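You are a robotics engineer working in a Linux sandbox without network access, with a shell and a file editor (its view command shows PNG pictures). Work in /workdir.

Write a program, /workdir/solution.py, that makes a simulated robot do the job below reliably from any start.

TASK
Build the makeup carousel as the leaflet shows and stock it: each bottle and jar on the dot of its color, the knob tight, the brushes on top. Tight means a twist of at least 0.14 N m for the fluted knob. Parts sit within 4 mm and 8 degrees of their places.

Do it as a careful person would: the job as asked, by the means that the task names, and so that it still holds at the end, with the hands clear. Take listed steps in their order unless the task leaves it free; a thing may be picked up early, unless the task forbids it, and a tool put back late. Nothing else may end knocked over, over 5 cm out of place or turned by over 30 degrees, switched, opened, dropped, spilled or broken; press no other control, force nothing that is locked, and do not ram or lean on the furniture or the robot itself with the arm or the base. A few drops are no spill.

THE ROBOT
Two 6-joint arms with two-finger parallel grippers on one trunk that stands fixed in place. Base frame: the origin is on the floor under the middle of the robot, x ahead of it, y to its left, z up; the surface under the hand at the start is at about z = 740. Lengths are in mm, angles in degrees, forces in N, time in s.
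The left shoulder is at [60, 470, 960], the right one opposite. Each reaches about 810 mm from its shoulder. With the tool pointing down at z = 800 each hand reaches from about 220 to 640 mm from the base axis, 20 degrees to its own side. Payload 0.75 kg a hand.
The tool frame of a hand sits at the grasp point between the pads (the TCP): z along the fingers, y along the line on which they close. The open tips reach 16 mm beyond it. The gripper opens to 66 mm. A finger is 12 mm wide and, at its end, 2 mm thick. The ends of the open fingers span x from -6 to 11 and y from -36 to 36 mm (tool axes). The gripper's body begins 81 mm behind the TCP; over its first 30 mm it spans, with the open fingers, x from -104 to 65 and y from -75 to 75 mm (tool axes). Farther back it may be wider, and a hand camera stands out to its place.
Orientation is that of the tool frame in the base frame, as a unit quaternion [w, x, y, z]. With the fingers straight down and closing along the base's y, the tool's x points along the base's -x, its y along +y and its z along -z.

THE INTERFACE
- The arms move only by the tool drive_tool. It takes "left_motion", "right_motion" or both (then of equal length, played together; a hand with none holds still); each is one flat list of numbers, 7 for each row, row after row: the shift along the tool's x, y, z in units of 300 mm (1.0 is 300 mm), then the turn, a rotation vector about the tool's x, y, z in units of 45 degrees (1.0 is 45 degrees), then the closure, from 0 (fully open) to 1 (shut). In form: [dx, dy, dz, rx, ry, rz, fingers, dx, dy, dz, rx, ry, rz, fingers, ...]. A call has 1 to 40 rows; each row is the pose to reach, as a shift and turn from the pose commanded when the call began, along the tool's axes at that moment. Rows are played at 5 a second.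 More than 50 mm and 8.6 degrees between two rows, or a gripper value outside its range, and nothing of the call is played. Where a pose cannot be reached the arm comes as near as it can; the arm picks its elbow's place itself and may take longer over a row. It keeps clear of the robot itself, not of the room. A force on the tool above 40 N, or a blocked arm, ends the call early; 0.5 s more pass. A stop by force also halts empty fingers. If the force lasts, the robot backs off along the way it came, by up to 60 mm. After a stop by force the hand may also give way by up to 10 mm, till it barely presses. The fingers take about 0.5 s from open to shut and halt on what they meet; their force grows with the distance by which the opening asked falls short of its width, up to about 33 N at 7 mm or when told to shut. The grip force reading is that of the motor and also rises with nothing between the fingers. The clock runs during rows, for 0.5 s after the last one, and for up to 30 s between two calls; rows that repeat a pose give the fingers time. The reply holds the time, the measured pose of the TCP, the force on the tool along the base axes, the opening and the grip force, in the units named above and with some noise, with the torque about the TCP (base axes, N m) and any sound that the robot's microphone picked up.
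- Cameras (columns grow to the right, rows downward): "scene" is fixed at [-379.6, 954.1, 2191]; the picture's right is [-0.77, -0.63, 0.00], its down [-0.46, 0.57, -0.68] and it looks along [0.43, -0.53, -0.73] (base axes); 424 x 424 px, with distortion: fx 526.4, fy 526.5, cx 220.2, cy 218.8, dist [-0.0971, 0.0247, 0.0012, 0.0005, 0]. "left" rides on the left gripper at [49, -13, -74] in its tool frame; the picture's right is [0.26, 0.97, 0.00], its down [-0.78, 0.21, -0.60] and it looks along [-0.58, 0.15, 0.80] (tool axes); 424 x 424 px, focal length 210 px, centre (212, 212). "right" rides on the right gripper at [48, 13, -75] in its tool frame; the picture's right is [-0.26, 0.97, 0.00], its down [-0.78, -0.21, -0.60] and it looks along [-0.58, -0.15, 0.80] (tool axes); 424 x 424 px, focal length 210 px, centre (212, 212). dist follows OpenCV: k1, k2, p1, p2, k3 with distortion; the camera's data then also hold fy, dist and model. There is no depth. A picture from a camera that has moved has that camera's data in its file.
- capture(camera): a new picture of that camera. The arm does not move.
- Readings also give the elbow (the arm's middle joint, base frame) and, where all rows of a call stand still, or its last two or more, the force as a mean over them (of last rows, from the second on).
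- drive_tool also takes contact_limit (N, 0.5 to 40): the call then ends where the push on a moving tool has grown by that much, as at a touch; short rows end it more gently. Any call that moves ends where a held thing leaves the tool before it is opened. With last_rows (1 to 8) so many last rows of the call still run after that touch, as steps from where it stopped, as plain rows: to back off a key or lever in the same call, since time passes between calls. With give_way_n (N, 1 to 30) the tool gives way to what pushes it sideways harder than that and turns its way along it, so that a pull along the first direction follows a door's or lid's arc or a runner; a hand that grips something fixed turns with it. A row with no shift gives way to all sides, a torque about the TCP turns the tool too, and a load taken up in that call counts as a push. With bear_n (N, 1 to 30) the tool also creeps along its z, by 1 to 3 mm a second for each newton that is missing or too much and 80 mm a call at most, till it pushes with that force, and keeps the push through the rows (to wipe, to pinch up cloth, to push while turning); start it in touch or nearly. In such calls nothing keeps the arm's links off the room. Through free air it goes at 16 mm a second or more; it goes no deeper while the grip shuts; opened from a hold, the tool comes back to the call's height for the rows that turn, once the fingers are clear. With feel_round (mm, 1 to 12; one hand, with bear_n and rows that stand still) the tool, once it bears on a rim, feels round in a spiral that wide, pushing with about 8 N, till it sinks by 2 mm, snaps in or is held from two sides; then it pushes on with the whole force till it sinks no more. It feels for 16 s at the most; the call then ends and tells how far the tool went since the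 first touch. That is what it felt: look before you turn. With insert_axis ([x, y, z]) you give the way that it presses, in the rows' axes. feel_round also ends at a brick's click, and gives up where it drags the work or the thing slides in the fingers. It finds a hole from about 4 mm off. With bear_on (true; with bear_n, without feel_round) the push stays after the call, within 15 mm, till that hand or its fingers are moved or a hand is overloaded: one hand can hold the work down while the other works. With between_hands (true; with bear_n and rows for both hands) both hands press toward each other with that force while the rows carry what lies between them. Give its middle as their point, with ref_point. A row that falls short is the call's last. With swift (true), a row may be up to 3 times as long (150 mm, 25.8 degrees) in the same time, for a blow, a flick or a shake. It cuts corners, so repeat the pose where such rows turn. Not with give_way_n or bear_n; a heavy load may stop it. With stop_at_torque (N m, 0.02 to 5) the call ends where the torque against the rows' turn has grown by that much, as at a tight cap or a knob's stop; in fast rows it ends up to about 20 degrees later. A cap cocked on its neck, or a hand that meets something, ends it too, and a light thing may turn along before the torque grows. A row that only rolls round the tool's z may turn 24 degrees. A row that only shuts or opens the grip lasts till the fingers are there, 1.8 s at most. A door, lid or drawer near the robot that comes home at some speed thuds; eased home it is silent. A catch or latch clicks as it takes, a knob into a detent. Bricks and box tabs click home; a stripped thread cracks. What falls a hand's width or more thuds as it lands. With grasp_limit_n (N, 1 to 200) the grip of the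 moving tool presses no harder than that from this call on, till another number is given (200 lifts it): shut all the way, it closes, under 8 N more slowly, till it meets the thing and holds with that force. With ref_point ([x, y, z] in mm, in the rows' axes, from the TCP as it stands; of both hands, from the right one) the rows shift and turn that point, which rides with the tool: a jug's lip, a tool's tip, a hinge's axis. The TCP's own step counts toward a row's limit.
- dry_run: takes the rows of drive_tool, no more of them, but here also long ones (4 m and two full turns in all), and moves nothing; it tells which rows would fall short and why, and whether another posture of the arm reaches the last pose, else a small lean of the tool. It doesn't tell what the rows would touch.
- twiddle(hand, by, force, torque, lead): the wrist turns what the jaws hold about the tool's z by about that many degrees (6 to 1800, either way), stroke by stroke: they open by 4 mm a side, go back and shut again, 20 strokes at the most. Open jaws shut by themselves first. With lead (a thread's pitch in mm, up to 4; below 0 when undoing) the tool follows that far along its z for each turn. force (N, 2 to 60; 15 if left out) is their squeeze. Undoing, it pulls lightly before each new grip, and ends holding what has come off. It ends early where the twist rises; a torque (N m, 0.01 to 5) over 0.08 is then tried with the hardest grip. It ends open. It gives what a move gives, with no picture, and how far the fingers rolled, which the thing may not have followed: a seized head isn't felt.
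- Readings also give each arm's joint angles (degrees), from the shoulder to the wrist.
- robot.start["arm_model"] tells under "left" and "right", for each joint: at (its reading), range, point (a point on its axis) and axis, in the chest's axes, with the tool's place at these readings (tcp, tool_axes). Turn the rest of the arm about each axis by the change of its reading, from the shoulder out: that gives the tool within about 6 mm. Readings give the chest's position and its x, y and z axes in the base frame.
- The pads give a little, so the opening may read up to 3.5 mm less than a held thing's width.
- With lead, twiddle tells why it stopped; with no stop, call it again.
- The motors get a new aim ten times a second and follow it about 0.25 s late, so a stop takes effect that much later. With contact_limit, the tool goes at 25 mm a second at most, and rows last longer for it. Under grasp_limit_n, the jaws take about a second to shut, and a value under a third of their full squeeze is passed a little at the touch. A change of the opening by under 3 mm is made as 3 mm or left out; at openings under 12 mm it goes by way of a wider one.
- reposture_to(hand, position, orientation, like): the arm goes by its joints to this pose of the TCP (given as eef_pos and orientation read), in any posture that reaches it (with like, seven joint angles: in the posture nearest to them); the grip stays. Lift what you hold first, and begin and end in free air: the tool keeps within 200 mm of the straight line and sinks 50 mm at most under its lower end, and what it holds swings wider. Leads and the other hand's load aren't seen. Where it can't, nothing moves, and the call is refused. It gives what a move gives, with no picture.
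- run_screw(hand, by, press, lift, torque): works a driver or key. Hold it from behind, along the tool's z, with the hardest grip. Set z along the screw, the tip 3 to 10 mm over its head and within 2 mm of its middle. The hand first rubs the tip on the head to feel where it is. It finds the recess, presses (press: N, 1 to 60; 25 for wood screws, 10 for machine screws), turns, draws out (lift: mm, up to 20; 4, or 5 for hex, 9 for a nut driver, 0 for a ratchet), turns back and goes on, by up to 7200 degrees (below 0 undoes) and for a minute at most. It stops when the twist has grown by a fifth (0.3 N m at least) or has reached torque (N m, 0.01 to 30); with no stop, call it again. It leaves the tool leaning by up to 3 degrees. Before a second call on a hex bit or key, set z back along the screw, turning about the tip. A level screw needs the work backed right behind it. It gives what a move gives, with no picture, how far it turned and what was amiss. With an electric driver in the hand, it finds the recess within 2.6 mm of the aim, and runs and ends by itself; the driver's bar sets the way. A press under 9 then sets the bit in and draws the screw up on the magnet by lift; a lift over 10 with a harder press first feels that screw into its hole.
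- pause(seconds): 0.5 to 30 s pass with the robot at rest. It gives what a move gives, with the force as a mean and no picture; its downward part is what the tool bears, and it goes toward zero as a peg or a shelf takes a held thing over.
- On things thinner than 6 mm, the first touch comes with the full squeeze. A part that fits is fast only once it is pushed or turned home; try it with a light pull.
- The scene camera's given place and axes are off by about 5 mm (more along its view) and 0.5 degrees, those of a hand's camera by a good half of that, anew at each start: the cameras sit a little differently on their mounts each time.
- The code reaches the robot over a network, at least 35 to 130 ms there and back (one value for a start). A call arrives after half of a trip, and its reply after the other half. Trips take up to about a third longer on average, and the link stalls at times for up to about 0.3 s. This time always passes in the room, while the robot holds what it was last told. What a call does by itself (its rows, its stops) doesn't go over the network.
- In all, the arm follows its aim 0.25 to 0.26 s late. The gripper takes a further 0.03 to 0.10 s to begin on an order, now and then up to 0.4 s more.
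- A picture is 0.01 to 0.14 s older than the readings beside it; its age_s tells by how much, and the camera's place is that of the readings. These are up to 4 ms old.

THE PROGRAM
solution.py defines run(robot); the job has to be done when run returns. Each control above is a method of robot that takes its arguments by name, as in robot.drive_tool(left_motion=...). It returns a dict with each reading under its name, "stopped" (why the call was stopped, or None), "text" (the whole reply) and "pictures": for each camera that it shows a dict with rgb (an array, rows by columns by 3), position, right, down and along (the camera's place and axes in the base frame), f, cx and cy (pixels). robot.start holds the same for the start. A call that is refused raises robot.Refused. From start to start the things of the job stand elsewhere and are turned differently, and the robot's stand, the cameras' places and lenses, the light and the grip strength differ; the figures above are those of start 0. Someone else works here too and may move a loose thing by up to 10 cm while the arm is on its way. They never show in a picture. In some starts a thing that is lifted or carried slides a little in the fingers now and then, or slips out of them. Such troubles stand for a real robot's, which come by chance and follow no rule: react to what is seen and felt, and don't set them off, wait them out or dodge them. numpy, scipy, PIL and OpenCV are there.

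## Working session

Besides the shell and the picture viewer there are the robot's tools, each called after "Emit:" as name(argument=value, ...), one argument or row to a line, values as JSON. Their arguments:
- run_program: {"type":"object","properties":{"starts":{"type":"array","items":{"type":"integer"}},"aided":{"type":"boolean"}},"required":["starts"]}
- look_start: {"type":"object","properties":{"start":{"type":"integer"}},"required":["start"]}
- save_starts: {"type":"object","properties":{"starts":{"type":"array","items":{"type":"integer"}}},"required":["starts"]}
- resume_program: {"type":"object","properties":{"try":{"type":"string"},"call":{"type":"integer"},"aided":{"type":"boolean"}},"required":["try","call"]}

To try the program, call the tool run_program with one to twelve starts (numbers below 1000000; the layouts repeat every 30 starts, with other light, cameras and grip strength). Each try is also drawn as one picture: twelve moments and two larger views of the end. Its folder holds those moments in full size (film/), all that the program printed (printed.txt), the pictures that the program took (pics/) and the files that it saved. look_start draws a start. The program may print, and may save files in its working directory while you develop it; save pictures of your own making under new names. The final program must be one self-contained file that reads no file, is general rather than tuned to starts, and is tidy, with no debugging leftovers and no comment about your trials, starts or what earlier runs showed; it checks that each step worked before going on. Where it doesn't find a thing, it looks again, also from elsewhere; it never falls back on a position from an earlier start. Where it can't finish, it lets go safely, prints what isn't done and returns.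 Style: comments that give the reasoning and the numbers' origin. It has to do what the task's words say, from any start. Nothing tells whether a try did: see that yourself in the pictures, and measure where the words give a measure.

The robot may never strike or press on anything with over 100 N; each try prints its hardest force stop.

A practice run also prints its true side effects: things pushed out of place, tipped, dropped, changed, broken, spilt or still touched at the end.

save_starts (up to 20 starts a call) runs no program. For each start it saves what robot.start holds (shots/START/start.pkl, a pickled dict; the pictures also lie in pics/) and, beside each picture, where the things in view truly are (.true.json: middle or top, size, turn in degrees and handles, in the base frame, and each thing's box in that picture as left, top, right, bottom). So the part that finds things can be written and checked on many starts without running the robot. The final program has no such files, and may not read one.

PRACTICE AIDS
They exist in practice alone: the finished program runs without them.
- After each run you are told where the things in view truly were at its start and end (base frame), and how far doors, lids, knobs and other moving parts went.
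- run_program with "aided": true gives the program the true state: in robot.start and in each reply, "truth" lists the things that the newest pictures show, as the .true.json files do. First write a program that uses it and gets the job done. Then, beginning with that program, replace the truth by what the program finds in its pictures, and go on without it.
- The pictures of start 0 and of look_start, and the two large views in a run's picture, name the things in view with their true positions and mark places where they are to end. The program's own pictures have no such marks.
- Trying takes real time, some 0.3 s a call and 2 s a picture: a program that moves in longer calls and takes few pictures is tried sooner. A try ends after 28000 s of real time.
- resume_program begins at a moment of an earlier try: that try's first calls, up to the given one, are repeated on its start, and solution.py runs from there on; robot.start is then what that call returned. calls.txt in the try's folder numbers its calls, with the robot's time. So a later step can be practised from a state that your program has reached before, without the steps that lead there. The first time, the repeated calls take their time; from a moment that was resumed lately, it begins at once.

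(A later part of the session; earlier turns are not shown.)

Emit:
run_program(
  starts=[0,1,2,4,6,8,9,10,11,12,24,26],
  aided=true,
)

```text
start 0: the program ran to its end; ended at 1747 s after 811 calls; force stops 0; side effects: none; picture: runs/031_start0/film.png
truly, at the start (base frame, mm): carousel foot middle [556.0, -73.0, 766.0], turned -91.0 degrees; glide ring middle [406.0, -239.0, 746.0], turned -111.0 degrees; big turntable middle [445.0, 191.0, 759.0], turned -89.0 degrees; nail lacquer middle [319.0, -371.0, 777.0], turned -127.0 degrees; nail lacquer middle [334.0, -449.0, 777.0], turned 37.0 degrees; balm jar middle [421.0, -139.0, 760.0], turned 176.0 degrees; balm jar middle [526.0, -587.0, 760.0], turned 145.0 degrees; foundation bottle middle [298.0, -202.0, 781.0], turned 89.0 degrees; foundation bottle middle [244.0, -381.0, 781.0], turned -79.0 degrees; perfume bottle middle [356.0, -519.0, 779.0], turned -39.0 degrees; grooved column middle [286.0, -44.0, 801.0], turned -9.0 degrees; divider middle [491.0, -403.0, 794.0], turned 0.0 degrees; divider middle [491.0, -431.0, 794.0], turned 180.0 degrees; divider middle [491.0, -459.0, 794.0], turned 0.0 degrees; divider middle [491.0, -487.0, 794.0], turned 180.0 degrees; top deck middle [555.0, -294.0, 750.0], turned 174.0 degrees
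truly, at the end (base frame, mm): big turntable middle [372.0, -55.0, 785.0], turned -13.0 degrees; nail lacquer middle [390.0, -134.0, 808.0], turned -151.0 degrees; balm jar middle [451.0, -36.0, 791.0], turned 39.0 degrees; balm jar middle [424.0, 7.0, 791.0], turned 126.0 degrees; foundation bottle middle [353.0, 24.0, 812.0], turned -15.0 degrees; foundation bottle middle [309.0, -3.0, 812.0], turned 77.0 degrees; perfume bottle middle [306.0, -96.0, 810.0], turned -13.0 degrees; grooved column middle [372.0, -55.0, 832.0], turned -105.0 degrees; divider middle [386.0, 4.0, 821.0], turned 77.0 degrees; divider middle [357.0, -115.0, 821.0], turned -103.0 degrees; divider middle [311.0, -40.0, 821.0], turned 167.0 degrees; top deck middle [371.0, -55.0, 883.0], turned -14.0 degrees; kabuki brush middle [413.0, -30.0, 914.0], turned 135.0 degrees; kabuki brush middle [330.0, -80.0, 914.0], turned -70.0 degrees; kabuki brush middle [397.0, -96.0, 914.0], turned 77.0 degrees; kabuki brush middle [347.0, -14.0, 914.0], turned -111.0 degrees
194 the yellow jar is not where it was; trying again

start 1: the simulator could not run this start; take another

start 2: the program ran to its end; ended at 1377 s after 670 calls; force stops 0; side effects: none; picture: runs/031_start2/film.png
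truly, at the start (base frame, mm): carousel foot middle [576.0, 60.0, 766.0], turned -15.0 degrees; glide ring middle [323.0, 60.0, 746.0], turned 86.0 degrees; big turntable middle [503.0, 411.0, 759.0], turned 79.0 degrees; nail lacquer middle [408.0, -98.0, 777.0], turned 52.0 degrees; nail lacquer middle [393.0, -407.0, 777.0], turned -7.0 degrees; balm jar middle [512.0, -84.0, 760.0], turned -22.0 degrees; balm jar middle [451.0, -457.0, 760.0], turned 14.0 degrees; foundation bottle middle [370.0, -326.0, 781.0], turned 89.0 degrees; foundation bottle middle [292.0, -42.0, 781.0], turned 4.0 degrees; perfume bottle middle [645.0, -383.0, 779.0], turned 54.0 degrees; grooved column middle [394.0, 132.0, 801.0], turned -90.0 degrees; divider middle [541.0, -303.0, 794.0], turned 0.0 degrees; divider middle [541.0, -331.0, 794.0], turned 180.0 degrees; divider middle [541.0, -359.0, 794.0], turned 0.0 degrees; divider middle [541.0, -387.0, 794.0], turned 180.0 degrees; top deck middle [674.0, -161.0, 750.0], turned 72.0 degrees
truly, at the end (base frame, mm): big turntable middle [340.0, -28.0, 785.0], turned -23.0 degrees; balm jar middle [421.0, -23.0, 791.0], turned 16.0 degrees; balm jar middle [402.0, 24.0, 791.0], turned 9.0 degrees; foundation bottle middle [335.0, 53.0, 812.0], turned 67.0 degrees; foundation bottle middle [287.0, 35.0, 812.0], turned -22.0 degrees; perfume bottle middle [269.0, -58.0, 810.0], turned 157.0 degrees; grooved column middle [340.0, -28.0, 832.0], turned -114.0 degrees; divider middle [364.0, 29.0, 821.0], turned 67.0 degrees; divider middle [284.0, -4.0, 821.0], turned 157.0 degrees; divider middle [397.0, -53.0, 821.0], turned -23.0 degrees; divider middle [315.0, -84.0, 821.0], turned -113.0 degrees; top deck middle [339.0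, -28.0, 883.0], turned 154.0 degrees; kabuki brush middle [494.0, 222.0, 775.0], turned -9.0 degrees; kabuki brush middle [291.0, 147.0, 775.0], turned 111.0 degrees; kabuki brush middle [400.0, 198.0, 775.0], turned -126.0 degrees; fluted knob middle [340.0, -28.0, 904.0], turned 103.0 degrees
END Trouble('the knob is not on its stud') ['tighten', 'knob_height']

start 4: the program ran to its end; ended at 1471 s after 691 calls; force stops 0; side effects: none; picture: runs/031_start4/film.png
truly, at the start (base frame, mm): carousel foot middle [497.0, -5.0, 766.0], turned -97.0 degrees; glide ring middle [313.0, -165.0, 746.0], turned 72.0 degrees; big turntable middle [513.0, 223.0, 759.0], turned 96.0 degrees; nail lacquer middle [420.0, -165.0, 777.0], turned -10.0 degrees; nail lacquer middle [413.0, -414.0, 777.0], turned -49.0 degrees; balm jar middle [323.0, 79.0, 760.0], turned 25.0 degrees; balm jar middle [310.0, -345.0, 760.0], turned -120.0 degrees; foundation bottle middle [533.0, -133.0, 781.0], turned -96.0 degrees; perfume bottle middle [444.0, -296.0, 779.0], turned -148.0 degrees; grooved column middle [322.0, 181.0, 801.0], turned -135.0 degrees; divider middle [628.0, -381.0, 794.0], turned 16.0 degrees; divider middle [635.0, -408.0, 794.0], turned -164.0 degrees; divider middle [643.0, -435.0, 794.0], turned 16.0 degrees; divider middle [650.0, -462.0, 794.0], turned -164.0 degrees; top deck middle [659.0, -221.0, 750.0], turned -66.0 degrees; kabuki brush middle [437.0, 391.0, 775.0], turned 69.0 degrees
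truly, at the end (base frame, mm): big turntable middle [343.0, -35.0, 785.0], turned 156.0 degrees; nail lacquer middle [338.0, 45.0, 808.0], turned -53.0 degrees; nail lacquer middle [291.0, 27.0, 808.0], turned -101.0 degrees; perfume bottle middle [414.0, -6.0, 810.0], turned 155.0 degrees; grooved column middle [343.0, -35.0, 832.0], turned 156.0 degrees; divider middle [368.0, 21.0, 821.0], turned 66.0 degrees; divider middle [286.0, -10.0, 821.0], turned 156.0 degrees; divider middle [399.0, -60.0, 821.0], turned -24.0 degrees; top deck middle [343.0, -36.0, 883.0], turned 65.0 degrees; kabuki brush middle [437.0, 391.0, 775.0], turned 69.0 degrees; kabuki brush middle [320.0, 258.0, 775.0], turned 71.0 degrees; kabuki brush middle [349.0, 499.0, 775.0], turned 20.0 degrees; kabuki brush middle [465.0, 475.0, 775.0], turned -104.0 degrees; fluted knob middle [343.0, -35.0, 897.0], turned 99.0 degrees; carousel leaflet middle [769.0, 255.0, 873.0], turned -92.0 degrees
106 the foot slipped out of the fingers; trying again
338 the brown foundation is not where it was; trying again
END Trouble('the right wrist was stopped') ['tighten', 'stroke', 'roll']

start 6: the simulator could not run this start; take another

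start 8: the program ran to its end; ended at 1906 s after 899 calls; force stops 0; side effects: none; picture: runs/031_start8/film.png
truly, at the start (base frame, mm): carousel foot middle [607.0, 108.0, 766.0], turned 81.0 degrees; glide ring middle [368.0, -98.0, 746.0], turned 149.0 degrees; big turntable middle [581.0, 392.0, 759.0], turned -97.0 degrees; nail lacquer middle [448.0, 5.0, 777.0], turned -80.0 degrees; nail lacquer middle [550.0, -39.0, 777.0], turned -48.0 degrees; balm jar middle [494.0, -407.0, 760.0], turned 72.0 degrees; balm jar middle [344.0, -257.0, 760.0], turned -110.0 degrees; foundation bottle middle [481.0, -174.0, 781.0], turned -111.0 degrees; foundation bottle middle [474.0, -272.0, 781.0], turned -130.0 degrees; perfume bottle middle [401.0, -187.0, 779.0], turned -10.0 degrees; grooved column middle [376.0, 153.0, 801.0], turned 164.0 degrees; divider middle [636.0, -326.0, 794.0], turned 4.0 degrees; divider middle [638.0, -354.0, 794.0], turned -176.0 degrees; divider middle [640.0, -382.0, 794.0], turned 4.0 degrees; divider middle [642.0, -410.0, 794.0], turned -176.0 degrees; top deck middle [670.0, -194.0, 750.0], turned -103.0 degrees
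truly, at the end (base frame, mm): big turntable middle [374.0, -33.0, 785.0], turned -15.0 degrees; nail lacquer middle [390.0, -113.0, 808.0], turned -105.0 degrees; nail lacquer middle [433.0, -87.0, 808.0], turned -48.0 degrees; balm jar middle [454.0, -17.0, 791.0], turned 87.0 degrees; balm jar middle [429.0, 27.0, 791.0], turned -161.0 degrees; foundation bottle middle [357.0, 46.0, 812.0], turned -14.0 degrees; foundation bottle middle [313.0, 21.0, 812.0], turned -105.0 degrees; perfume bottle middle [306.0, -73.0, 810.0], turned 165.0 degrees; divider middle [314.0, -16.0, 821.0], turned 165.0 degrees; divider middle [390.0, 27.0, 821.0], turned 75.0 degrees; top deck middle [373.0, -32.0, 883.0], turned -15.0 degrees; kabuki brush middle [415.0, -8.0, 914.0], turned 50.0 degrees; kabuki brush middle [398.0, -74.0, 914.0], turned 19.0 degrees; kabuki brush middle [350.0, 10.0, 914.0], turned -92.0 degrees; kabuki brush middle [332.0, -57.0, 914.0], turned 82.0 degrees; fluted knob middle [374.0, -33.0, 897.0], turned -110.0 degrees
317 the purple lacquer slipped out of the fingers; trying again

start 9: the program did not end by itself; ended at 143 s after 55 calls; force stops 0; side effects: none; picture: runs/031_start9/film.png
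truly, at the start (base frame, mm): carousel foot middle [425.0, 112.0, 766.0], turned -109.0 degrees; glide ring middle [313.0, -64.0, 746.0], turned 25.0 degrees; big turntable middle [473.0, 438.0, 759.0], turned 86.0 degrees; nail lacquer middle [370.0, -200.0, 777.0], turned 45.0 degrees; nail lacquer middle [266.0, -310.0, 777.0], turned 173.0 degrees; balm jar middle [425.0, -51.0, 760.0], turned -34.0 degrees; balm jar middle [514.0, -346.0, 760.0], turned 147.0 degrees; foundation bottle middle [398.0, -415.0, 781.0], turned -126.0 degrees; foundation bottle middle [575.0, 186.0, 781.0], turned -1.0 degrees; perfume bottle middle [253.0, -222.0, 779.0], turned 151.0 degrees; grooved column middle [304.0, 268.0, 801.0], turned -59.0 degrees; divider middle [491.0, -203.0, 794.0], turned 0.0 degrees; divider middle [491.0, -231.0, 794.0], turned -180.0 degrees; divider middle [491.0, -259.0, 794.0], turned 0.0 degrees; divider middle [491.0, -287.0, 794.0], turned -180.0 degrees; top deck middle [636.0, -34.0, 750.0], turned -4.0 degrees
truly, at the end (base frame, mm): carousel foot middle [425.0, 112.0, 766.0], turned -109.0 degrees; glide ring middle [313.0, -64.0, 746.0], turned 25.0 degrees; big turntable middle [473.0, 438.0, 759.0], turned 86.0 degrees; nail lacquer middle [370.0, -200.0, 777.0], turned 45.0 degrees; nail lacquer middle [266.0, -310.0, 777.0], turned 173.0 degrees; balm jar middle [490.0, -10.0, 760.0], turned -32.0 degrees; balm jar middle [514.0, -346.0, 760.0], turned 147.0 degrees; foundation bottle middle [398.0, -415.0, 781.0], turned -126.0 degrees; foundation bottle middle [575.0, 186.0, 781.0], turned -1.0 degrees; perfume bottle middle [253.0, -222.0, 779.0], turned 151.0 degrees; grooved column middle [304.0, 268.0, 801.0],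 turned -59.0 degrees; divider middle [491.0, -203.0, 794.0], turned 0.0 degrees; divider middle [491.0, -231.0, 794.0], turned -180.0 degrees; divider middle [491.0, -259.0, 794.0], turned 0.0 degrees; divider middle [491.0, -287.0, 794.0], turned -180.0 degrees; top deck middle [636.0, -34.0, 750.0], turned -4.0 degrees

start 10: the simulator could not run this start; take another

start 11: the simulator could not run this start; take another

start 12: the program ran to its end; ended at 1175 s after 541 calls; force stops 0; side effects: car divider is still touched; picture: runs/031_start12/film.png
truly, at the start (base frame, mm): carousel foot middle [418.0, 81.0, 766.0], turned -77.0 degrees; glide ring middle [241.0, -57.0, 746.0], turned 91.0 degrees; big turntable middle [473.0, 314.0, 759.0], turned -91.0 degrees; nail lacquer middle [335.0, -270.0, 777.0], turned -92.0 degrees; nail lacquer middle [379.0, -110.0, 777.0], turned 126.0 degrees; balm jar middle [340.0, -200.0, 760.0], turned -35.0 degrees; balm jar middle [344.0, -404.0, 760.0], turned -79.0 degrees; foundation bottle middle [459.0, -389.0, 781.0], turned 40.0 degrees; foundation bottle middle [463.0, -65.0, 781.0], turned -151.0 degrees; perfume bottle middle [406.0, -487.0, 779.0], turned -91.0 degrees; grooved column middle [272.0, 49.0, 801.0], turned -74.0 degrees; divider middle [577.0, -319.0, 794.0], turned 28.0 degrees; divider middle [591.0, -344.0, 794.0], turned -152.0 degrees; divider middle [604.0, -369.0, 794.0], turned 28.0 degrees; divider middle [617.0, -393.0, 794.0], turned -152.0 degrees; top deck middle [603.0, -156.0, 750.0], turned 166.0 degrees
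truly, at the end (base frame, mm): big turntable middle [322.0, -6.0, 785.0], turned 60.0 degrees; nail lacquer middle [403.0, -9.0, 808.0], turned -167.0 degrees; nail lacquer middle [390.0, 39.0, 808.0], turned 42.0 degrees; balm jar middle [326.0, 76.0, 791.0], turned 68.0 degrees; balm jar middle [277.0, 62.0, 791.0], turned 103.0 degrees; foundation bottle middle [241.0, -1.0, 812.0], turned 63.0 degrees; foundation bottle middle [284.0, 3.0, 785.0], turned 121.0 degrees; perfume bottle middle [344.0, -80.0, 810.0], turned -120.0 degrees; grooved column middle [322.0, -5.0, 832.0], turned 149.0 degrees; divider middle [577.0, -319.0, 794.0], turned 28.0 degrees; divider middle [591.0, -344.0, 794.0], turned -152.0 degrees; divider middle [604.0, -369.0, 794.0], turned 28.0 degrees; divider middle [310.0, -295.0, 820.0], turned 105.0 degrees; top deck middle [603.0, -156.0, 750.0], turned 166.0 degrees; kabuki brush middle [311.0, 231.0, 775.0], turned -130.0 degrees; kabuki brush middle [244.0, 198.0, 775.0], turned -83.0 degrees
126 the foot is not where it was; trying again
132 the foot is not where it was; trying again
138 the foot is not where it was; trying again
243 the yellow jar slipped out of the fingers; trying again
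537 the divider sticks; trying again
END Trouble('the divider does not lie in the fingers as it should') ['fit_all', 'persist', 'recover', 'set_down', 'bring', 'see_held']

start 24: the program ran to its end; ended at 1347 s after 658 calls; force stops 0; side effects: none; picture: runs/031_start24/film.png
truly, at the start (base frame, mm): carousel foot middle [396.0, 90.0, 766.0], turned -90.0 degrees; glide ring middle [256.0, -40.0, 746.0], turned -106.0 degrees; big turntable middle [423.0, 337.0, 759.0], turned 104.0 degrees; nail lacquer middle [277.0, -268.0, 777.0], turned 43.0 degrees; nail lacquer middle [570.0, -351.0, 777.0], turned 75.0 degrees; balm jar middle [251.0, 70.0, 760.0], turned 26.0 degrees; balm jar middle [253.0, -168.0, 760.0], turned 4.0 degrees; foundation bottle middle [279.0, -378.0, 781.0], turned 162.0 degrees; foundation bottle middle [507.0, 42.0, 781.0], turned 158.0 degrees; perfume bottle middle [223.0, -396.0, 779.0], turned 104.0 degrees; grooved column middle [236.0, 230.0, 801.0], turned -110.0 degrees; divider middle [437.0, -256.0, 794.0], turned 1.0 degrees; divider middle [438.0, -284.0, 794.0], turned -179.0 degrees; divider middle [438.0, -312.0, 794.0], turned 1.0 degrees; divider middle [439.0, -340.0, 794.0], turned -179.0 degrees; top deck middle [441.0, -135.0, 750.0], turned -75.0 degrees
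truly, at the end (base frame, mm): big turntable middle [371.0, -45.0, 785.0], turned 152.0 degrees; nail lacquer middle [373.0, 35.0, 808.0], turned -32.0 degrees; nail lacquer middle [324.0, 21.0, 808.0], turned 93.0 degrees; balm jar middle [290.0, -44.0, 791.0], turned 134.0 degrees; balm jar middle [305.0, -92.0, 791.0], turned 21.0 degrees; foundation bottle middle [369.0, -126.0, 812.0], turned -118.0 degrees; foundation bottle middle [418.0, -112.0, 812.0], turned 151.0 degrees; perfume bottle middle [445.0, -21.0, 810.0], turned -29.0 degrees; grooved column middle [371.0, -45.0, 832.0], turned -27.0 degrees; divider middle [400.0, 10.0, 821.0], turned 62.0 degrees; divider middle [343.0, -99.0, 821.0], turned -119.0 degrees; divider middle [424.0, -74.0, 821.0], turned -29.0 degrees; divider middle [317.0, -16.0, 821.0], turned 152.0 degrees; top deck middle [519.0, -502.0, 750.0], turned -90.0 degrees; kabuki brush middle [232.0, 305.0, 775.0], turned -79.0 degrees; kabuki brush middle [241.0, 163.0, 775.0], turned -81.0 degrees
634 the deck is not where it was; trying again
638 the deck is not where it was; trying again
644 the deck is not where it was; trying again
650 the deck is not where it was; trying again
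656 the deck is not where it was; trying again
END Trouble('the deck would not go into its place') ['fit_all', 'persist']

start 26: the program ran to its end; ended at 1753 s after 808 calls; force stops 0; side effects: none; picture: runs/031_start26/film.png
truly, at the start (base frame, mm): carousel foot middle [508.0, 69.0, 766.0], turned 167.0 degrees; glide ring middle [334.0, -43.0, 746.0], turned -91.0 degrees; big turntable middle [493.0, 329.0, 759.0], turned -85.0 degrees; nail lacquer middle [336.0, 45.0, 777.0], turned 35.0 degrees; nail lacquer middle [431.0, -425.0, 777.0], turned 93.0 degrees; balm jar middle [646.0, -16.0, 760.0], turned -109.0 degrees; balm jar middle [329.0, -361.0, 760.0], turned 74.0 degrees; foundation bottle middle [442.0, -201.0, 781.0], turned -56.0 degrees; foundation bottle middle [406.0, -263.0, 781.0], turned -41.0 degrees; perfume bottle middle [410.0, -89.0, 779.0], turned -35.0 degrees; grooved column middle [293.0, 209.0, 801.0], turned 166.0 degrees; divider middle [566.0, -294.0, 794.0], turned 6.0 degrees; divider middle [569.0, -322.0, 794.0], turned -174.0 degrees; divider middle [571.0, -350.0, 794.0], turned 6.0 degrees; divider middle [574.0, -377.0, 794.0], turned -174.0 degrees; top deck middle [582.0, -141.0, 750.0], turned -88.0 degrees
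truly, at the end (base frame, mm): big turntable middle [326.0, -57.0, 785.0], turned -18.0 degrees; balm jar middle [406.0, -45.0, 791.0], turned 36.0 degrees; balm jar middle [384.0, 1.0, 791.0], turned 9.0 degrees; foundation bottle middle [313.0, 24.0, 812.0], turned -108.0 degrees; foundation bottle middle [267.0, 0.0, 812.0], turned -17.0 degrees; perfume bottle middle [258.0, -93.0, 810.0], turned 162.0 degrees; divider middle [383.0, -76.0, 821.0], turned -18.0 degrees; divider middle [345.0, 0.0, 821.0], turned 73.0 degrees; divider middle [267.0, -38.0, 821.0], turned 162.0 degrees; top deck middle [326.0, -57.0, 883.0], turned -19.0 degrees; kabuki brush middle [348.0, -101.0, 914.0], turned 51.0 degrees; kabuki brush middle [306.0, -14.0, 914.0], turned -43.0 degrees; kabuki brush middle [370.0, -36.0, 914.0], turned 124.0 degrees; kabuki brush middle [282.0, -79.0, 914.0], turned 52.0 degrees; fluted knob middle [326.0, -57.0, 897.0], turned -57.0 degrees; divider holder middle [570.0, -336.0, 750.0], turned 6.0 degrees
92 the glide ring is not where it was; trying again
98 the glide ring is not where it was; trying again
145 the glide ring is not where it was; trying again
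```

```bash
cd /workdir; free -m; nproc; dmesg 2>/dev/null | tail -5; ls runs/031_start9 runs/031_start1 2>&1 | head -20; tail -3 runs/031_start9/log.txt; tail -3 runs/031_start9/printed.txt; du -sh runs/031_*; python3 tools/jumps.py $(cd runs; ls -d 031_*) | cut -c1-200
```

```text
               total        used        free      shared  buff/cache   available
Mem:            3984         355        3495          13         360        3629
Swap:              0           0           0
2
runs/031_start1:
log.txt
pics
printed.txt
solution.py

runs/031_start9:
calls.txt
film
film.png
log.txt
pics
printed.txt
solution.py
51 spot teal jar [-0.11 -0.35  0.02  0.  ] 0.78 0.68
53 spot teal jar [ 4.8  -0.01  0.    0.  ] 0.09 0.67
53 SAY the teal jar is not where it was; trying again
132M	runs/031_start0
27M	runs/031_start1
16M	runs/031_start10
30M	runs/031_start11
99M	runs/031_start12
114M	runs/031_start2
118M	runs/031_start24
137M	runs/031_start26
113M	runs/031_start4
30M	runs/031_start6
141M	runs/031_start8
9.2M	runs/031_start9
031_start0 168 391.9 big turntable [447.0, 171.0, 907.0] [ -66. -222.    5.] yaw 62.0 tilt 2 near [ 10. 466.] [True, False]
031_start0 185 422.8 big turntable [373.0, -55.0, 799.0] [ -1.   1. -14.] yaw -1.0 tilt 0 near [ 12. 512.] [True, False]
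031_start0 193 443.8 balm jar [526.0, -587.0, 760.0] [49. 51.  0.] yaw -5.0 tilt 0 near [1093.   78.] [False, False]
031_start0 248 579.3 balm jar [433.0, 0.0, 791.0] [-3.  2.  0.] yaw 3.0 tilt 0 near [566.  57.] [False, True]
031_start0 356 825.4 foundation bottle [298.0, -279.0, 947.0] [ 25. 226.  -8.] yaw 89.0 tilt 2 near [544.  40.] [False, True]
031_start0 363 837.1 nail lacquer [386.0, -135.0, 808.0] [-1.  1.  3.] yaw -1.0 tilt 2 near [668. 160.] [False, True]
031_start0 363 837.1 nail lacquer [432.0, -110.0, 808.0] [-2.  0.  3.] yaw 0.0 tilt 2 near [654. 166.] [False, True]
031_start0 365 839.4 nail lacquer [385.0, -134.0, 811.0] [ 1. -1. -3.] yaw 0.0 tilt 0 near [668. 160.] [False, True]
031_start0 365 839.4 nail lacquer [430.0, -110.0, 811.0] [ 2. -1. -3.] yaw 0.0 tilt 0 near [654. 166.] [False, True]
031_start0 368 843.8 balm jar [453.0, -40.0, 791.0] [-1.  3.  0.] yaw 1.0 tilt 0 near [604. 154.] [False, True]
031_start0 397 902.8 grooved column [371.0, -53.0, 837.0] [ 1. -1. -5.] yaw 0.0 tilt 0 near [582.  32.] [False, True]
031_start0 468 1077.1 divider [490.0, -344.0, 967.0] [-174.  302.  -18.] yaw -12.0 tilt 1 near [531.  50.] [False, True]
031_start0 528 1189.0 top deck [529.0, -284.0, 928.0] [-139.  156.   -1.] yaw -115.0 tilt 1 near [626.  50.] [False, True]
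031_start0 535 1204.1 top deck [370.0, -57.0, 884.0] [ 1.  3. -1.] yaw -1.0 tilt 0 near [566.  55.] [False, True]
031_start0 663 1439.3 grooved column [372.0, -55.0, 836.0] [ 0.  0. -4.] yaw 0.0 tilt 0 near [98. 85.] [True, True]
031_start0 663 1439.3 top deck [372.0, -54.0, 886.0] [ 0. -1. -3.] yaw 1.0 tilt 0 near [117.  35.] [True, True]
031_start12 100 239.9 grooved column [273.0, 50.0, 801.0] [123. 143. 145.] yaw -5.0 tilt 0 near [ 36. 596.] [True, False]
031_start12 171 383.1 glide ring [531.0, -306.0, 896.0] [-201.  296.  -68.] yaw 38.0 tilt 2 near [544.  12.] [False, True]
031_start12 259 553.0 balm jar [342.0, -402.0, 760.0] [ 38. 107. 151.] yaw 45.0 tilt 4 near [790.  22.] [False, True]
031_start12 305 741.4 nail lacquer [331.0, -141.0, 931.0] [ 53. 183. -83.] yaw -54.0 tilt 1 near [495.  27.] [False, True]
031_start12 322 768.5 nail lacquer [386.0, 44.0, 808.0] [ -51. -314.  -31.] yaw -138.0 tilt 0 near [513.  64.] [False, False]
031_start12 328 780.5 nail lacquer [335.0, -270.0, 777.0] [ 62. 116. 156.] yaw -30.0 tilt 4 near [650.  27.] [False, True]
031_start12 403 912.0 nail lacquer [402.0, -5.0, 808.0] [-1. -1.  3.] yaw 0.0 tilt 2 near [557. 166.] [False, True]
031_start12 411 923.2 nail lacquer [402.0, -6.0, 808.0] [-1. -1.  3.] yaw 0.0 tilt 2 near [558. 167.] [False, True]
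031_start12 411 923.2 nail lacquer [388.0, 42.0, 808.0] [-1. -1.  3.] yaw 0.0 tilt 2 near [514. 173.] [False, True]
031_start12 413 926.3 nail lacquer [401.0, -7.0, 811.0] [ 1.  0. -3.] yaw 0.0 tilt 0 near [558. 167.] [False, True]
031_start12 413 926.3 nail lacquer [387.0, 41.0, 811.0] [ 1.  0. -3.] yaw 0.0 tilt 0 near [514. 173.] [False, True]
031_start12 417 932.1 nail lacquer [402.0, -7.0, 808.0] [-2. -1.  5.] yaw -1.0 tilt 3 near [557. 165.] [False, True]
031_start12 417 932.1 nail lacquer [388.0, 41.0, 808.0] [-2. -1.  5.] yaw 0.0 tilt 3 near [514. 171.] [False, True]
031_start12 417 932.1 balm jar [323.0, 76.0, 791.0] [-1.  0.  3.] yaw 0.0 tilt 3 near [487. 161.] [False, True]
031_start12 420 936.1 nail lacquer [399.0, -9.0, 814.0] [ 3.  1. -6.] yaw 1.0 tilt 0 near [558. 162.] [False, True]
031_start12 420 936.1 nail lacquer [387.0, 39.0, 814.0] [ 2.  1. -6.] yaw 0.0 tilt 0 near [514. 169.] [False, True]
031_start12 420 936.1 balm jar [324.0, 76.0, 794.0] [ 1.  0. -3.] yaw 0.0 tilt 0 near [487. 159.] [False, True]
031_start12 420 936.1 perfume bottle [341.0, -81.0, 812.0] [ 3.  1. -2.] yaw 0.0 tilt 0 near [615. 110.] [False, True]
031_start12 421 938.1 nail lacquer [402.0, -8.0, 808.0] [-3. -3.  6.] yaw -2.0 tilt 4 near [559. 162.] [False, True]
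031_start12 421 938.1 nail lacquer [389.0, 40.0, 808.0] [-2. -2.  6.] yaw -1.0 tilt 4 near [515. 169.] [False, True]
031_start12 421 938.1 perfume bottle [344.0, -80.0, 810.0] [-4. -1.  2.] yaw -1.0 tilt 4 near [615. 110.] [False, True]
031_start12 422 939.7 nail lacquer [399.0, -11.0, 814.0] [ 3.  2. -6.] yaw 1.0 tilt 0 near [559. 162.] [False, True]
031_start12 422 939.7 nail lacquer [387.0, 38.0, 814.0] [ 2.  1. -6.] yaw 0.0 tilt 0 near [515. 169.] [False, True]
031_start12 422 939.7 balm jar [325.0, 76.0, 794.0] [ 1.  0. -3.] yaw 1.0 tilt 0 near [487. 159.] [False, True]
031_start12 422 939.7 foundation bottle [238.0, -1.0, 809.0] [2. 0. 3.] yaw 1.0 tilt 0 near [545.  71.] [False, True]
031_start12 422 939.7 perfume bottle [340.0, -81.0, 812.0] [ 3.  1. -2.] yaw 1.0 tilt 0 near [615. 110.] [False, True]
031_start12 423 941.6 nail lacquer [402.0, -9.0, 808.0] [-3. -2.  6.] yaw -1.0 tilt 4 near [559. 161.] [False, True]
031_start12 423 941.6 nail lacquer [389.0, 39.0, 808.0] [-2. -1.  6.] yaw 0.0 tilt 4 near [515. 167.] [False, True]
031_start12 423 941.6 balm jar [326.0, 76.0, 791.0] [-1.  0.  4.] yaw 0.0 tilt 4 near [486. 158.] [False, True]
031_start12 423 941.6 foundation bottle [240.0, -1.0, 812.0] [-2.  0. -3.] yaw -1.0 tilt 4 near [545.  70.] [False, True]
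031_start12 423 941.6 perfume bottle [343.0, -80.0, 810.0] [-3. -1.  1.] yaw -1.0 tilt 4 near [615. 110.] [False, True]
031_start12 424 943.1 nail lacquer [399.0, -11.0, 814.0] [ 3.  1. -6.] yaw 1.0 tilt 0 near [559. 161.] [False, True]
031_start12 424 943.1 nail lacquer [387.0, 38.0, 814.0] [ 3.  1. -6.] yaw 0.0 tilt 0 near [515. 167.] [False, True]
031_start12 424 943.1 balm jar [325.0, 76.0, 795.0] [ 1.  0. -4.] yaw 0.0 tilt 0 near [486. 158.] [False, True]
031_start12 424 943.1 foundation bottle [238.0, -1.0, 809.0] [3. 1. 3.] yaw 0.0 tilt 0 near [544.  70.] [False, True]
031_start12 425 945.1 nail lacquer [402.0, -10.0, 808.0] [-2.  0.  5.] yaw 0.0 tilt 3 near [559. 163.] [False, True]
031_start12 425 945.1 nail lacquer [390.0, 39.0, 808.0] [-3. -1.  6.] yaw 0.0 tilt 3 near [515. 168.] [False, True]
031_start12 425 945.1 balm jar [326.0, 76.0, 791.0] [-2.  0.  4.] yaw 0.0 tilt 3 near [486. 157.] [False, True]
031_start12 425 945.1 foundation bottle [241.0, 0.0, 812.0] [-3. -3. -2.] yaw 1.0 tilt 3 near [544.  66.] [False, True]
031_start12 426 946.7 nail lacquer [400.0, -10.0, 813.0] [ 2.  4. -5.] yaw 2.0 tilt 0 near [558. 163.] [False, True]
031_start12 426 946.7 nail lacquer [387.0, 38.0, 814.0] [ 1.  4. -6.] yaw 2.0 tilt 0 near [515. 168.] [False, True]
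031_start12 426 946.7 balm jar [324.0, 76.0, 795.0] [-1.  1. -4.] yaw 2.0 tilt 0 near [486. 157.] [False, True]
031_start12 426 946.7 perfume bottle [341.0, -81.0, 810.0] [4. 2. 0.] yaw 2.0 tilt 0 near [614. 112.] [False, True]
031_start12 427 947.8 foundation bottle [252.0, -59.0, 826.0] [ 25.  51. -35.] yaw 173.0 tilt 105 near [559.  41.] [False, True]
031_start12 428 950.0 foundation bottle [277.0, -8.0, 791.0] [ 3.  7. -1.] yaw 0.0 tilt 104 near [553.  90.] [False, False]
031_start12 430 955.2 foundation bottle [280.0, -1.0, 790.0] [ 3.  4. -1.] yaw 0.0 tilt 103 near [550. 128.] [False, False]
031_start12 431 957.1 foundation bottle [283.0, 3.0, 789.0] [ 0. -1. -4.] yaw 93.0 tilt 90 near [550. 526.] [False, False]
031_start12 452 995.5 foundation bottle [283.0, 2.0, 785.0] [0. 0. 0.] yaw -15.0 tilt 90 near [115. 559.] [True, False]
031_start12 454 998.4 foundation bottle [283.0, 2.0, 785.0] [0. 0. 0.] yaw -8.0 tilt 90 near [100. 559.] [True, False]
031_start12 455 1007.0 foundation bottle [283.0, 2.0, 785.0] [0. 0. 0.] yaw 9.0 tilt 90 near [ 92. 559.] [True, False]
031_start12 478 1082.7 foundation bottle [283.0, 2.0, 785.0] [0. 0. 0.] yaw -19.0 tilt 90 near [553. 188.] [False, True]
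031_start12 480 1085.8 foundation bottle [283.0, 2.0, 785.0] [0. 0. 0.] yaw -33.0 tilt 90 near [553. 188.] [False, True]
031_start12 482 1087.5 foundation bottle [283.0, 2.0, 785.0] [0. 0. 0.] yaw 53.0 tilt 90 near [553. 188.] [False, True]
031_start12 484 1089.8 foundation bottle [283.0, 2.0, 785.0] [0. 0. 0.] yaw -11.0 tilt 90 near [554. 188.] [False, True]
031_start12 486 1092.7 foundation bottle [283.0, 2.0, 785.0] [0. 0. 0.] yaw -18.0 tilt 90 near [554. 188.] [False, True]
031_start12 488 1094.4 foundation bottle [283.0, 2.0, 785.0] [0. 0. 0.] yaw 28.0 tilt 90 near [554. 188.] [False, True]
031_start12 491 1098.9 foundation bottle [283.0, 2.0, 785.0] [0. 0. 0.] yaw -55.0 tilt 90 near [554. 187.] [False, True]
031_start12 493 1100.6 foundation bottle [283.0, 2.0, 785.0] [0. 0. 0.] yaw 54.0 tilt 90 near [554. 187.] [False, True]
031_start12 494 1102.5 foundation bottle [283.0, 2.0, 785.0] [0. 0. 0.] yaw -54.0 tilt 90 near [554. 186.] [False, True]
031_start12 496 1104.2 foundation bottle [283.0, 2.0, 785.0] [0. 0. 0.] yaw 60.0 tilt 90 near [554. 186.] [False, True]
031_start12 498 1106.5 foundation bottle [283.0, 2.0, 785.0] [0. 0. 0.] yaw 20.0 tilt 90 near [554. 186.] [False, True]
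031_start12 499 1107.7 foundation bottle [283.0, 2.0, 785.0] [0. 0. 0.] yaw -36.0 tilt 90 near [554. 186.] [False, True]
031_start12 500 1109.8 foundation bottle [283.0, 2.0, 785.0] [0. 0. 0.] yaw -54.0 tilt 90 near [554. 185.] [False, True]
031_start12 502 1111.7 foundation bottle [283.0, 2.0, 785.0] [0. 0. 0.] yaw 50.0 tilt 90 near [554. 185.] [False, True]
031_start12 504 1114.0 foundation bottle [283.0, 2.0, 785.0] [0. 0. 0.] yaw 20.0 tilt 90 near [554. 185.] [False, True]
031_start12 505 1115.2 foundation bottle [283.0, 2.0, 785.0] [0. 0. 0.] yaw 8.0 tilt 90 near [554. 185.] [False, True]
031_start12 506 1117.0 foundation bottle [283.0, 2.0, 785.0] [0. 0. 0.] yaw -57.0 tilt 90 near [554. 184.] [False, True]
031_start12 508 1118.7 foundation bottle [283.0, 2.0, 785.0] [0. 0. 0.] yaw 48.0 tilt 90 near [554. 184.] [False, True]
031_start12 512 1124.1 foundation bottle [283.0, 2.0, 785.0] [0. 0. 0.] yaw -31.0 tilt 90 near [554. 184.] [False, True]
031_start12 514 1126.0 foundation bottle [283.0, 2.0, 785.0] [0. 0. 0.] yaw 40.0 tilt 90 near [554. 184.] [False, True]
031_start12 518 1131.5 foundation bottle [283.0, 2.0, 785.0] [0. 0. 0.] yaw -35.0 tilt 90 near [554. 184.] [False, True]
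031_start12 520 1133.2 foundation bottle [283.0, 2.0, 785.0] [0. 0. 0.] yaw 12.0 tilt 90 near [554. 184.] [False, True]
031_start12 522 1136.3 foundation bottle [283.0, 2.0, 785.0] [0. 0. 0.] yaw -30.0 tilt 90 near [554. 183.] [False, True]
031_start12 524 1138.0 foundation bottle [283.0, 2.0, 785.0] [0. 0. 0.] yaw 48.0 tilt 90 near [554. 183.] [False, True]
031_start12 528 1143.4 foundation bottle [283.0, 2.0, 785.0] [0. 0. 0.] yaw -63.0 tilt 90 near [554. 181.] [False, True]
031_start12 530 1145.9 foundation bottle [283.0, 2.0, 785.0] [0. 0. 0.] yaw -46.0 tilt 90 near [554. 174.] [False, True]
031_start12 531 1148.0 foundation bottle [283.0, 2.0, 785.0] [0. 0. 0.] yaw -53.0 tilt 90 near [554. 174.] [False, True]
031_start12 532 1150.4 foundation bottle [283.0, 2.0, 785.0] [1. 1. 0.] yaw 24.0 tilt 90 near [553. 166.] [False, True]
031_start12 533 1153.1 foundation bottle [284.0, 3.0, 785.0] [0. 0. 0.] yaw -18.0 tilt 90 near [553. 166.] [False, True]
031_start12 534 1156.0 foundation bottle [284.0, 3.0, 785.0] [0. 0. 0.] yaw 15.0 tilt 90 near [553. 159.] [False, True]
031_start12 535 1158.9 foundation bottle [284.0, 3.0, 785.0] [0. 0. 1.] yaw -25.0 tilt 90 near [552. 159.] [False, True]
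031_start12 536 1161.9 foundation bottle [284.0, 3.0, 786.0] [0. 0. 0.] yaw 8.0 tilt 90 near [552. 148.] [False, True]
031_start12 538 1166.8 foundation bottle [242.0, -2.0, 815.0] [-1.  1. -3.] yaw 0.0 tilt 0 near [545. 120.] [False, True]
031_start12 538 1166.8 foundation bottle [284.0, 3.0, 786.0] [ 0.  0. -1.] yaw 121.0 tilt 90 near [552. 150.] [False, True]
031_start12 539 1171.7 foundation bottle [284.0, 3.0, 785.0] [0. 0. 0.] yaw 19.0 tilt 90 near [553. 155.] [False, True]
031_start2 183 398.7 big turntable [346.0, -29.0, 840.0] [ -5.   0. -32.] yaw 0.0 tilt 0 near [ 10. 503.] [True, False]
031_start2 271 604.2 balm jar [512.0, -84.0, 760.0] [-93.  64.  91.] yaw 39.0 tilt 1 near [550.  19.] [False, True]
031_start2 324 697.0 nail lacquer [395.0, -89.0, 807.0] [-3. -1.  1.] yaw -1.0 tilt 0 near [625.  62.] [False, True]
031_start2 341 730.2 perfume bottle [524.0, -190.0, 925.0] [-253.  130.  -79.] yaw 59.0 tilt 1 near [574.  38.] [False, True]
031_start2 355 750.7 nail lacquer [394.0, -89.0, 808.0] [-3. -2.  1.] yaw -1.0 tilt 2 near [624. 129.] [False, True]
031_start2 355 750.7 balm jar [421.0, -22.0, 791.0] [ 0. -1.  3.] yaw -1.0 tilt 2 near [578. 164.] [False, True]
031_start2 355 750.7 balm jar [401.0, 25.0, 791.0] [ 1. -2.  3.] yaw -2.0 tilt 2 near [536. 166.] [False, True]
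031_start2 409 846.6 nail lacquer [342.0, -108.0, 810.0] [ 4. -1. -2.] yaw 3.0 tilt 0 near [634. 149.] [False, True]
031_start2 409 846.6 nail lacquer [390.0, -90.0, 810.0] [ 3.  1. -2.] yaw 2.0 tilt 0 near [624. 157.] [False, True]
031_start2 409 846.6 balm jar [421.0, -25.0, 792.0] [ 0.  3. -1.] yaw 3.0 tilt 0 near [579. 150.] [False, True]
031_start2 409 846.6 perfume bottle [267.0, -55.0, 811.0] [ 2. -5.  0.] yaw 3.0 tilt 0 near [585.  96.] [False, True]
031_start2 410 848.2 nail lacquer [346.0, -109.0, 808.0] [-3.  1.  2.] yaw -2.0 tilt 1 near [634. 149.] [False, True]
031_start2 410 848.2 perfume bottle [269.0, -60.0, 811.0] [-1.  4.  0.] yaw -2.0 tilt 1 near [586.  96.] [False, True]
031_start2 412 851.3 nail lacquer [343.0, -109.0, 808.0] [-1.  1.  3.] yaw 0.0 tilt 2 near [634. 149.] [False, True]
031_start2 412 851.3 nail lacquer [391.0, -91.0, 808.0] [-1.  1.  3.] yaw 0.0 tilt 2 near [623. 157.] [False, True]
031_start2 464 984.9 divider [541.0, -303.0, 794.0] [-103.  248.  169.] yaw 47.0 tilt 1 near [550.  47.] [False, True]
031_start2 524 1096.2 divider [454.0, -151.0, 964.0] [-169.  148.  -21.] yaw -14.0 tilt 1 near [486.  49.] [False, True]
031_start2 590 1215.4 top deck [674.0, -159.0, 750.0] [-158.   98.  162.] yaw 44.0 tilt 6 near [594.  53.] [False, True]
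031_start24 95 226.5 carousel foot [396.0, 90.0, 766.0] [ -2. -97.   0.] yaw 1.0 tilt 0 near [113. 577.] [False, False]
031_start24 172 390.9 big turntable [446.0, 92.0, 912.0] [ -65. -138.  -38.] yaw 22.0 tilt 4 near [ 10. 484.] [True, False]
031_start24 195 427.7 big turntable [372.0, -46.0, 799.0] [ -2.   1. -14.] yaw -2.0 tilt 0 near [ 15. 518.] [True, False]
031_start24 274 646.4 balm jar [310.0, -98.0, 791.0] [-3.  2. -1.] yaw -1.0 tilt 2 near [635. 124.] [False, True]
031_start24 381 842.5 nail lacquer [320.0, 19.0, 808.0] [ 0. -1.  3.] yaw 0.0 tilt 2 near [165. 561.] [True, False]
031_start24 383 845.2 nail lacquer [368.0, 35.0, 811.0] [-1.  0. -3.] yaw 0.0 tilt 0 near [156. 580.] [True, False]
031_start24 383 845.2 nail lacquer [320.0, 18.0, 811.0] [-1.  1. -3.] yaw 0.0 tilt 0 near [165. 561.] [True, False]
031_start24 383 845.2 balm jar [291.0, -49.0, 794.0] [-1.  0. -3.] yaw 0.0 tilt 0 near [156. 512.] [True, False]
031_start24 387 850.8 nail lacquer [367.0, 35.0, 808.0] [ 0. -1.  3.] yaw 1.0 tilt 2 near [156. 579.] [True, False]
031_start24 387 850.8 nail lacquer [319.0, 19.0, 808.0] [ 1. -2.  3.] yaw 1.0 tilt 2 near [165. 560.] [True, False]
031_start24 387 850.8 balm jar [290.0, -49.0, 791.0] [ 1. -1.  3.] yaw 0.0 tilt 2 near [156. 511.] [True, False]
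031_start24 389 853.0 nail lacquer [367.0, 34.0, 811.0] [-1.  1. -3.] yaw 0.0 tilt 0 near [156. 579.] [True, False]
031_start24 389 853.0 nail lacquer [320.0, 17.0, 811.0] [-2.  1. -3.] yaw 0.0 tilt 0 near [165. 560.] [True, False]
031_start24 389 853.0 balm jar [291.0, -50.0, 794.0] [-1.  0. -3.] yaw 1.0 tilt 0 near [156. 511.] [True, False]
031_start24 393 858.8 nail lacquer [318.0, 18.0, 808.0] [ 1. -1.  3.] yaw 0.0 tilt 2 near [165. 560.] [True, False]
031_start24 395 860.9 nail lacquer [319.0, 17.0, 811.0] [-1.  1. -3.] yaw 0.0 tilt 0 near [165. 560.] [True, False]
031_start24 398 865.5 nail lacquer [365.0, 35.0, 808.0] [ 2. -1.  3.] yaw 0.0 tilt 2 near [154. 579.] [True, False]
031_start24 398 865.5 nail lacquer [318.0, 18.0, 808.0] [ 2. -1.  4.] yaw 0.0 tilt 2 near [163. 560.] [True, False]
031_start24 400 867.6 nail lacquer [367.0, 34.0, 811.0] [-1.  2. -3.] yaw -1.0 tilt 0 near [154. 579.] [True, False]
031_start24 400 867.6 nail lacquer [320.0, 17.0, 812.0] [-1.  1. -4.] yaw -1.0 tilt 0 near [163. 560.] [True, False]
031_start24 400 867.6 foundation bottle [377.0, -127.0, 811.0] [-3.  2.  1.] yaw -1.0 tilt 0 near [ 69. 446.] [True, False]
031_start24 404 873.2 nail lacquer [319.0, 18.0, 808.0] [ 1. -1.  3.] yaw 0.0 tilt 2 near [166. 560.] [True, False]
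031_start24 406 875.3 nail lacquer [320.0, 17.0, 811.0] [-1.  1. -3.] yaw 0.0 tilt 0 near [164. 560.] [True, False]
031_start24 453 939.8 nail lacquer [369.0, 36.0, 808.0] [ 1. -1.  3.] yaw 0.0 tilt 2 near [156. 581.] [True, False]
031_start24 453 939.8 nail lacquer [321.0, 20.0, 808.0] [ 1. -2.  4.] yaw 0.0 tilt 2 near [163. 561.] [True, False]
031_start24 453 939.8 balm jar [290.0, -47.0, 791.0] [ 1. -1.  3.] yaw 1.0 tilt 2 near [154. 513.] [True, False]
031_start24 455 976.2 nail lacquer [370.0, 35.0, 811.0] [-1.  1. -3.] yaw 0.0 tilt 0 near [156. 581.] [True, False]
031_start24 455 976.2 nail lacquer [322.0, 18.0, 812.0] [-1.  2. -4.] yaw 0.0 tilt 0 near [163. 561.] [True, False]
031_start24 455 976.2 balm jar [291.0, -48.0, 794.0] [-1.  1. -3.] yaw -1.0 tilt 0 near [154. 513.] [True, False]
031_start24 514 1071.5 grooved column [372.0, -46.0, 838.0] [-2.  0. -6.] yaw 0.0 tilt 0 near [ 38. 498.] [True, False]
031_start24 548 1135.1 divider [400.0, 8.0, 828.0] [-1.  0. -7.] yaw 0.0 tilt 0 near [535.  48.] [False, True]
031_start26 144 338.4 glide ring [516.0, -506.0, 746.0] [78. 15.  0.] yaw -1.0 tilt 0 near [1053.   86.] [False, False]
031_start26 250 549.9 balm jar [579.0, -81.0, 894.0] [-240. -290.   36.] yaw -110.0 tilt 2 near [642.  19.] [False, True]
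031_start26 282 711.9 big turntable [326.0, -56.0, 785.0] [0. 0. 0.] yaw 7.0 tilt 0 near [601.  89.] [False, True]
031_start26 282 711.9 balm jar [391.0, -6.0, 791.0] [-7.  8.  0.] yaw 7.0 tilt 0 near [553.  60.] [False, True]
031_start26 322 793.7 nail lacquer [386.0, 182.0, 777.0] [  21. -129.  128.] yaw 28.0 tilt 13 near [ 24. 563.] [True, False]
031_start26 323 798.1 nail lacquer [407.0, 53.0, 905.0] [ -66. -188.  -53.] yaw 31.0 tilt 0 near [ 28. 407.] [True, False]
031_start26 603 1356.0 balm jar [407.0, -46.0, 795.0] [-1.  3. -4.] yaw 2.0 tilt 0 near [100. 398.] [True, False]
031_start26 603 1356.0 top deck [325.0, -57.0, 883.0] [1. 3. 4.] yaw -16.0 tilt 5 near [118. 335.] [True, False]
031_start26 722 1590.1 kabuki brush [348.0, 80.0, 971.0] [  -1. -177.    3.] yaw 78.0 tilt 1 near [ 32. 391.] [True, False]
031_start4 105 255.6 carousel foot [419.0, -27.0, 766.0] [-68.   1.   0.] yaw 7.0 tilt 0 near [597.  11.] [False, True]
031_start4 194 429.0 nail lacquer [413.0, -414.0, 777.0] [  7. 249.   0.] yaw 39.0 tilt 0 near [716. 163.] [False, True]
031_start4 214 471.3 balm jar [327.0, 378.0, 760.0] [ 30. -92. 152.] yaw -45.0 tilt 4 near [ 20. 786.] [True, False]
031_start4 240 529.8 nail lacquer [438.0, -254.0, 931.0] [-149.  278.  -85.] yaw -35.0 tilt 0 near [506.  27.] [False, True]
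031_start4 290 691.3 perfume bottle [458.0, -184.0, 925.0] [-43. 179. -77.] yaw -34.0 tilt 0 near [545.  34.] [False, True]
031_start4 316 741.1 nail lacquer [338.0, 47.0, 808.0] [-2. -1.  3.] yaw 1.0 tilt 2 near [507. 172.] [False, True]
031_start4 318 743.6 nail lacquer [336.0, 46.0, 811.0] [-1.  2. -3.] yaw 0.0 tilt 0 near [507. 172.] [False, True]
031_start4 322 749.5 nail lacquer [335.0, 48.0, 808.0] [-1. -2.  3.] yaw 1.0 tilt 2 near [507. 172.] [False, True]
031_start4 324 752.0 nail lacquer [334.0, 46.0, 811.0] [ 0.  2. -3.] yaw 0.0 tilt 0 near [506. 172.] [False, True]
031_start4 331 761.8 foundation bottle [348.0, -117.0, 815.0] [-1.  2. -3.] yaw -3.0 tilt 0 near [649.  37.] [False, True]
031_start4 371 840.6 grooved column [322.0, 181.0, 801.0] [  17. -181.  143.] yaw -56.0 tilt 1 near [ 38. 499.] [True, False]
031_start4 684 1455.0 balm jar [261.0, -39.0, 791.0] [1. 1. 4.] yaw -1.0 tilt 3 near [150. 155.] [True, True]
031_start4 684 1455.0 foundation bottle [346.0, -116.0, 813.0] [1. 2. 4.] yaw 0.0 tilt 3 near [174. 126.] [True, True]
031_start4 684 1455.0 grooved column [342.0, -34.0, 833.0] [2. 3. 1.] yaw 1.0 tilt 5 near [97. 86.] [True, True]
031_start4 684 1455.0 divider [287.0, -10.0, 821.0] [1. 4. 1.] yaw 0.0 tilt 5 near [111. 120.] [True, True]
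031_start4 684 1455.0 divider [399.0, -60.0, 821.0] [2. 3. 1.] yaw -1.0 tilt 5 near [118. 110.] [True, True]
031_start4 684 1455.0 divider [317.0, -91.0, 821.0] [1. 2. 5.] yaw -1.0 tilt 3 near [158. 111.] [True, True]
031_start4 684 1455.0 top deck [342.0, -33.0, 883.0] [4. 7. 2.] yaw 1.0 tilt 5 near [117.  37.] [True, True]
031_start4 686 1457.3 top deck [346.0, -27.0, 885.0] [-2. -4. -1.] yaw 0.0 tilt 2 near [118.  37.] [True, True]
031_start4 690 1467.5 foundation bottle [347.0, -115.0, 815.0] [ 0. -1. -3.] yaw 0.0 tilt 0 near [175. 449.] [True, False]
031_start4 690 1467.5 divider [369.0, 24.0, 821.0] [-1. -3.  0.] yaw -1.0 tilt 0 near [ 36. 564.] [True, False]
031_start4 690 1467.5 top deck [343.0, -32.0, 884.0] [ 0. -4. -1.] yaw 0.0 tilt 0 near [120. 484.] [True, False]
031_start8 222 519.2 big turntable [530.0, 170.0, 900.0] [-121. -176.    3.] yaw 31.0 tilt 3 near [  9. 512.] [True, False]
031_start8 316 762.6 nail lacquer [410.0, -476.0, 777.0] [ 4. 15.  0.] yaw 32.0 tilt 0 near [987.  28.] [False, True]
031_start8 381 891.5 perfume bottle [379.0, -370.0, 780.0] [ -9. 174. 144.] yaw -30.0 tilt 1 near [688.  38.] [False, True]
031_start8 390 905.9 balm jar [431.0, 25.0, 791.0] [-1.  0.  3.] yaw 0.0 tilt 1 near [544. 167.] [False, True]
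031_start8 391 907.3 balm jar [430.0, 25.0, 794.0] [ 1.  1. -3.] yaw 0.0 tilt 0 near [544. 167.] [False, True]
031_start8 392 909.1 balm jar [455.0, -19.0, 791.0] [-1. -2.  3.] yaw -1.0 tilt 2 near [588. 164.] [False, True]
031_start8 392 909.1 balm jar [431.0, 26.0, 791.0] [ 0. -2.  4.] yaw 0.0 tilt 2 near [544. 167.] [False, True]
031_start8 393 910.5 balm jar [454.0, -21.0, 794.0] [ 1.  1. -3.] yaw 1.0 tilt 0 near [588. 164.] [False, True]
031_start8 393 910.5 balm jar [431.0, 24.0, 795.0] [ 0.  1. -4.] yaw 0.0 tilt 0 near [544. 167.] [False, True]
031_start8 394 912.3 balm jar [455.0, -20.0, 791.0] [ 0. -1.  3.] yaw -1.0 tilt 2 near [589. 165.] [False, True]
031_start8 394 912.3 balm jar [431.0, 25.0, 791.0] [ 1. -1.  3.] yaw -1.0 tilt 2 near [545. 167.] [False, True]
031_start8 395 913.7 nail lacquer [387.0, -115.0, 807.0] [3. 1. 1.] yaw 1.0 tilt 0 near [650.  97.] [False, True]
031_start8 395 913.7 balm jar [455.0, -21.0, 794.0] [ 0.  1. -3.] yaw 1.0 tilt 0 near [589. 165.] [False, True]
031_start8 395 913.7 balm jar [432.0, 24.0, 794.0] [-1.  1. -3.] yaw 1.0 tilt 0 near [545. 167.] [False, True]
031_start8 396 915.5 nail lacquer [390.0, -114.0, 808.0] [-3. -1.  0.] yaw -1.0 tilt 2 near [650.  97.] [False, True]
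031_start8 396 915.5 balm jar [455.0, -20.0, 791.0] [ 0. -1.  3.] yaw -1.0 tilt 2 near [589. 165.] [False, True]
031_start8 396 915.5 balm jar [431.0, 25.0, 791.0] [ 1. -1.  3.] yaw -1.0 tilt 2 near [545. 168.] [False, True]
031_start8 397 916.9 nail lacquer [387.0, -115.0, 808.0] [3. 1. 0.] yaw 1.0 tilt 0 near [650.  97.] [False, True]
031_start8 397 916.9 balm jar [455.0, -21.0, 794.0] [ 0.  1. -3.] yaw 1.0 tilt 0 near [589. 165.] [False, True]
031_start8 397 916.9 balm jar [432.0, 24.0, 794.0] [-1.  1. -3.] yaw 1.0 tilt 0 near [545. 168.] [False, True]
031_start8 459 1035.2 grooved column [383.0, 118.0, 936.0] [  -9. -151.   12.] yaw 69.0 tilt 0 near [ 31. 467.] [True, False]
031_start8 536 1209.8 divider [390.0, 23.0, 829.0] [ 0.  1. -8.] yaw 0.0 tilt 0 near [520.  45.] [False, True]
031_start8 580 1293.2 divider [642.0, -410.0, 794.0] [-90. 187. 154.] yaw 33.0 tilt 13 near [751.  46.] [False, True]
031_start8 581 1297.0 divider [390.0, 24.0, 821.0] [ 1.  3. -1.] yaw 0.0 tilt 1 near [521. 203.] [False, True]
031_start8 697 1517.0 grooved column [374.0, -33.0, 837.0] [ 0.  0. -5.] yaw 0.0 tilt 0 near [103.  91.] [True, True]
031_start8 697 1517.0 top deck [375.0, -33.0, 888.0] [-1.  0. -5.] yaw 0.0 tilt 0 near [123.  40.] [True, True]
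031_start8 786 1667.0 top deck [374.0, -33.0, 883.0] [-1.  0.  0.] yaw 7.0 tilt 0 near [123.  31.] [True, False]
031_start8 833 1778.9 kabuki brush [450.0, 265.0, 944.0] [ -35. -272.   13.] yaw -76.0 tilt 1 near [ 30. 498.] [True, False]
```

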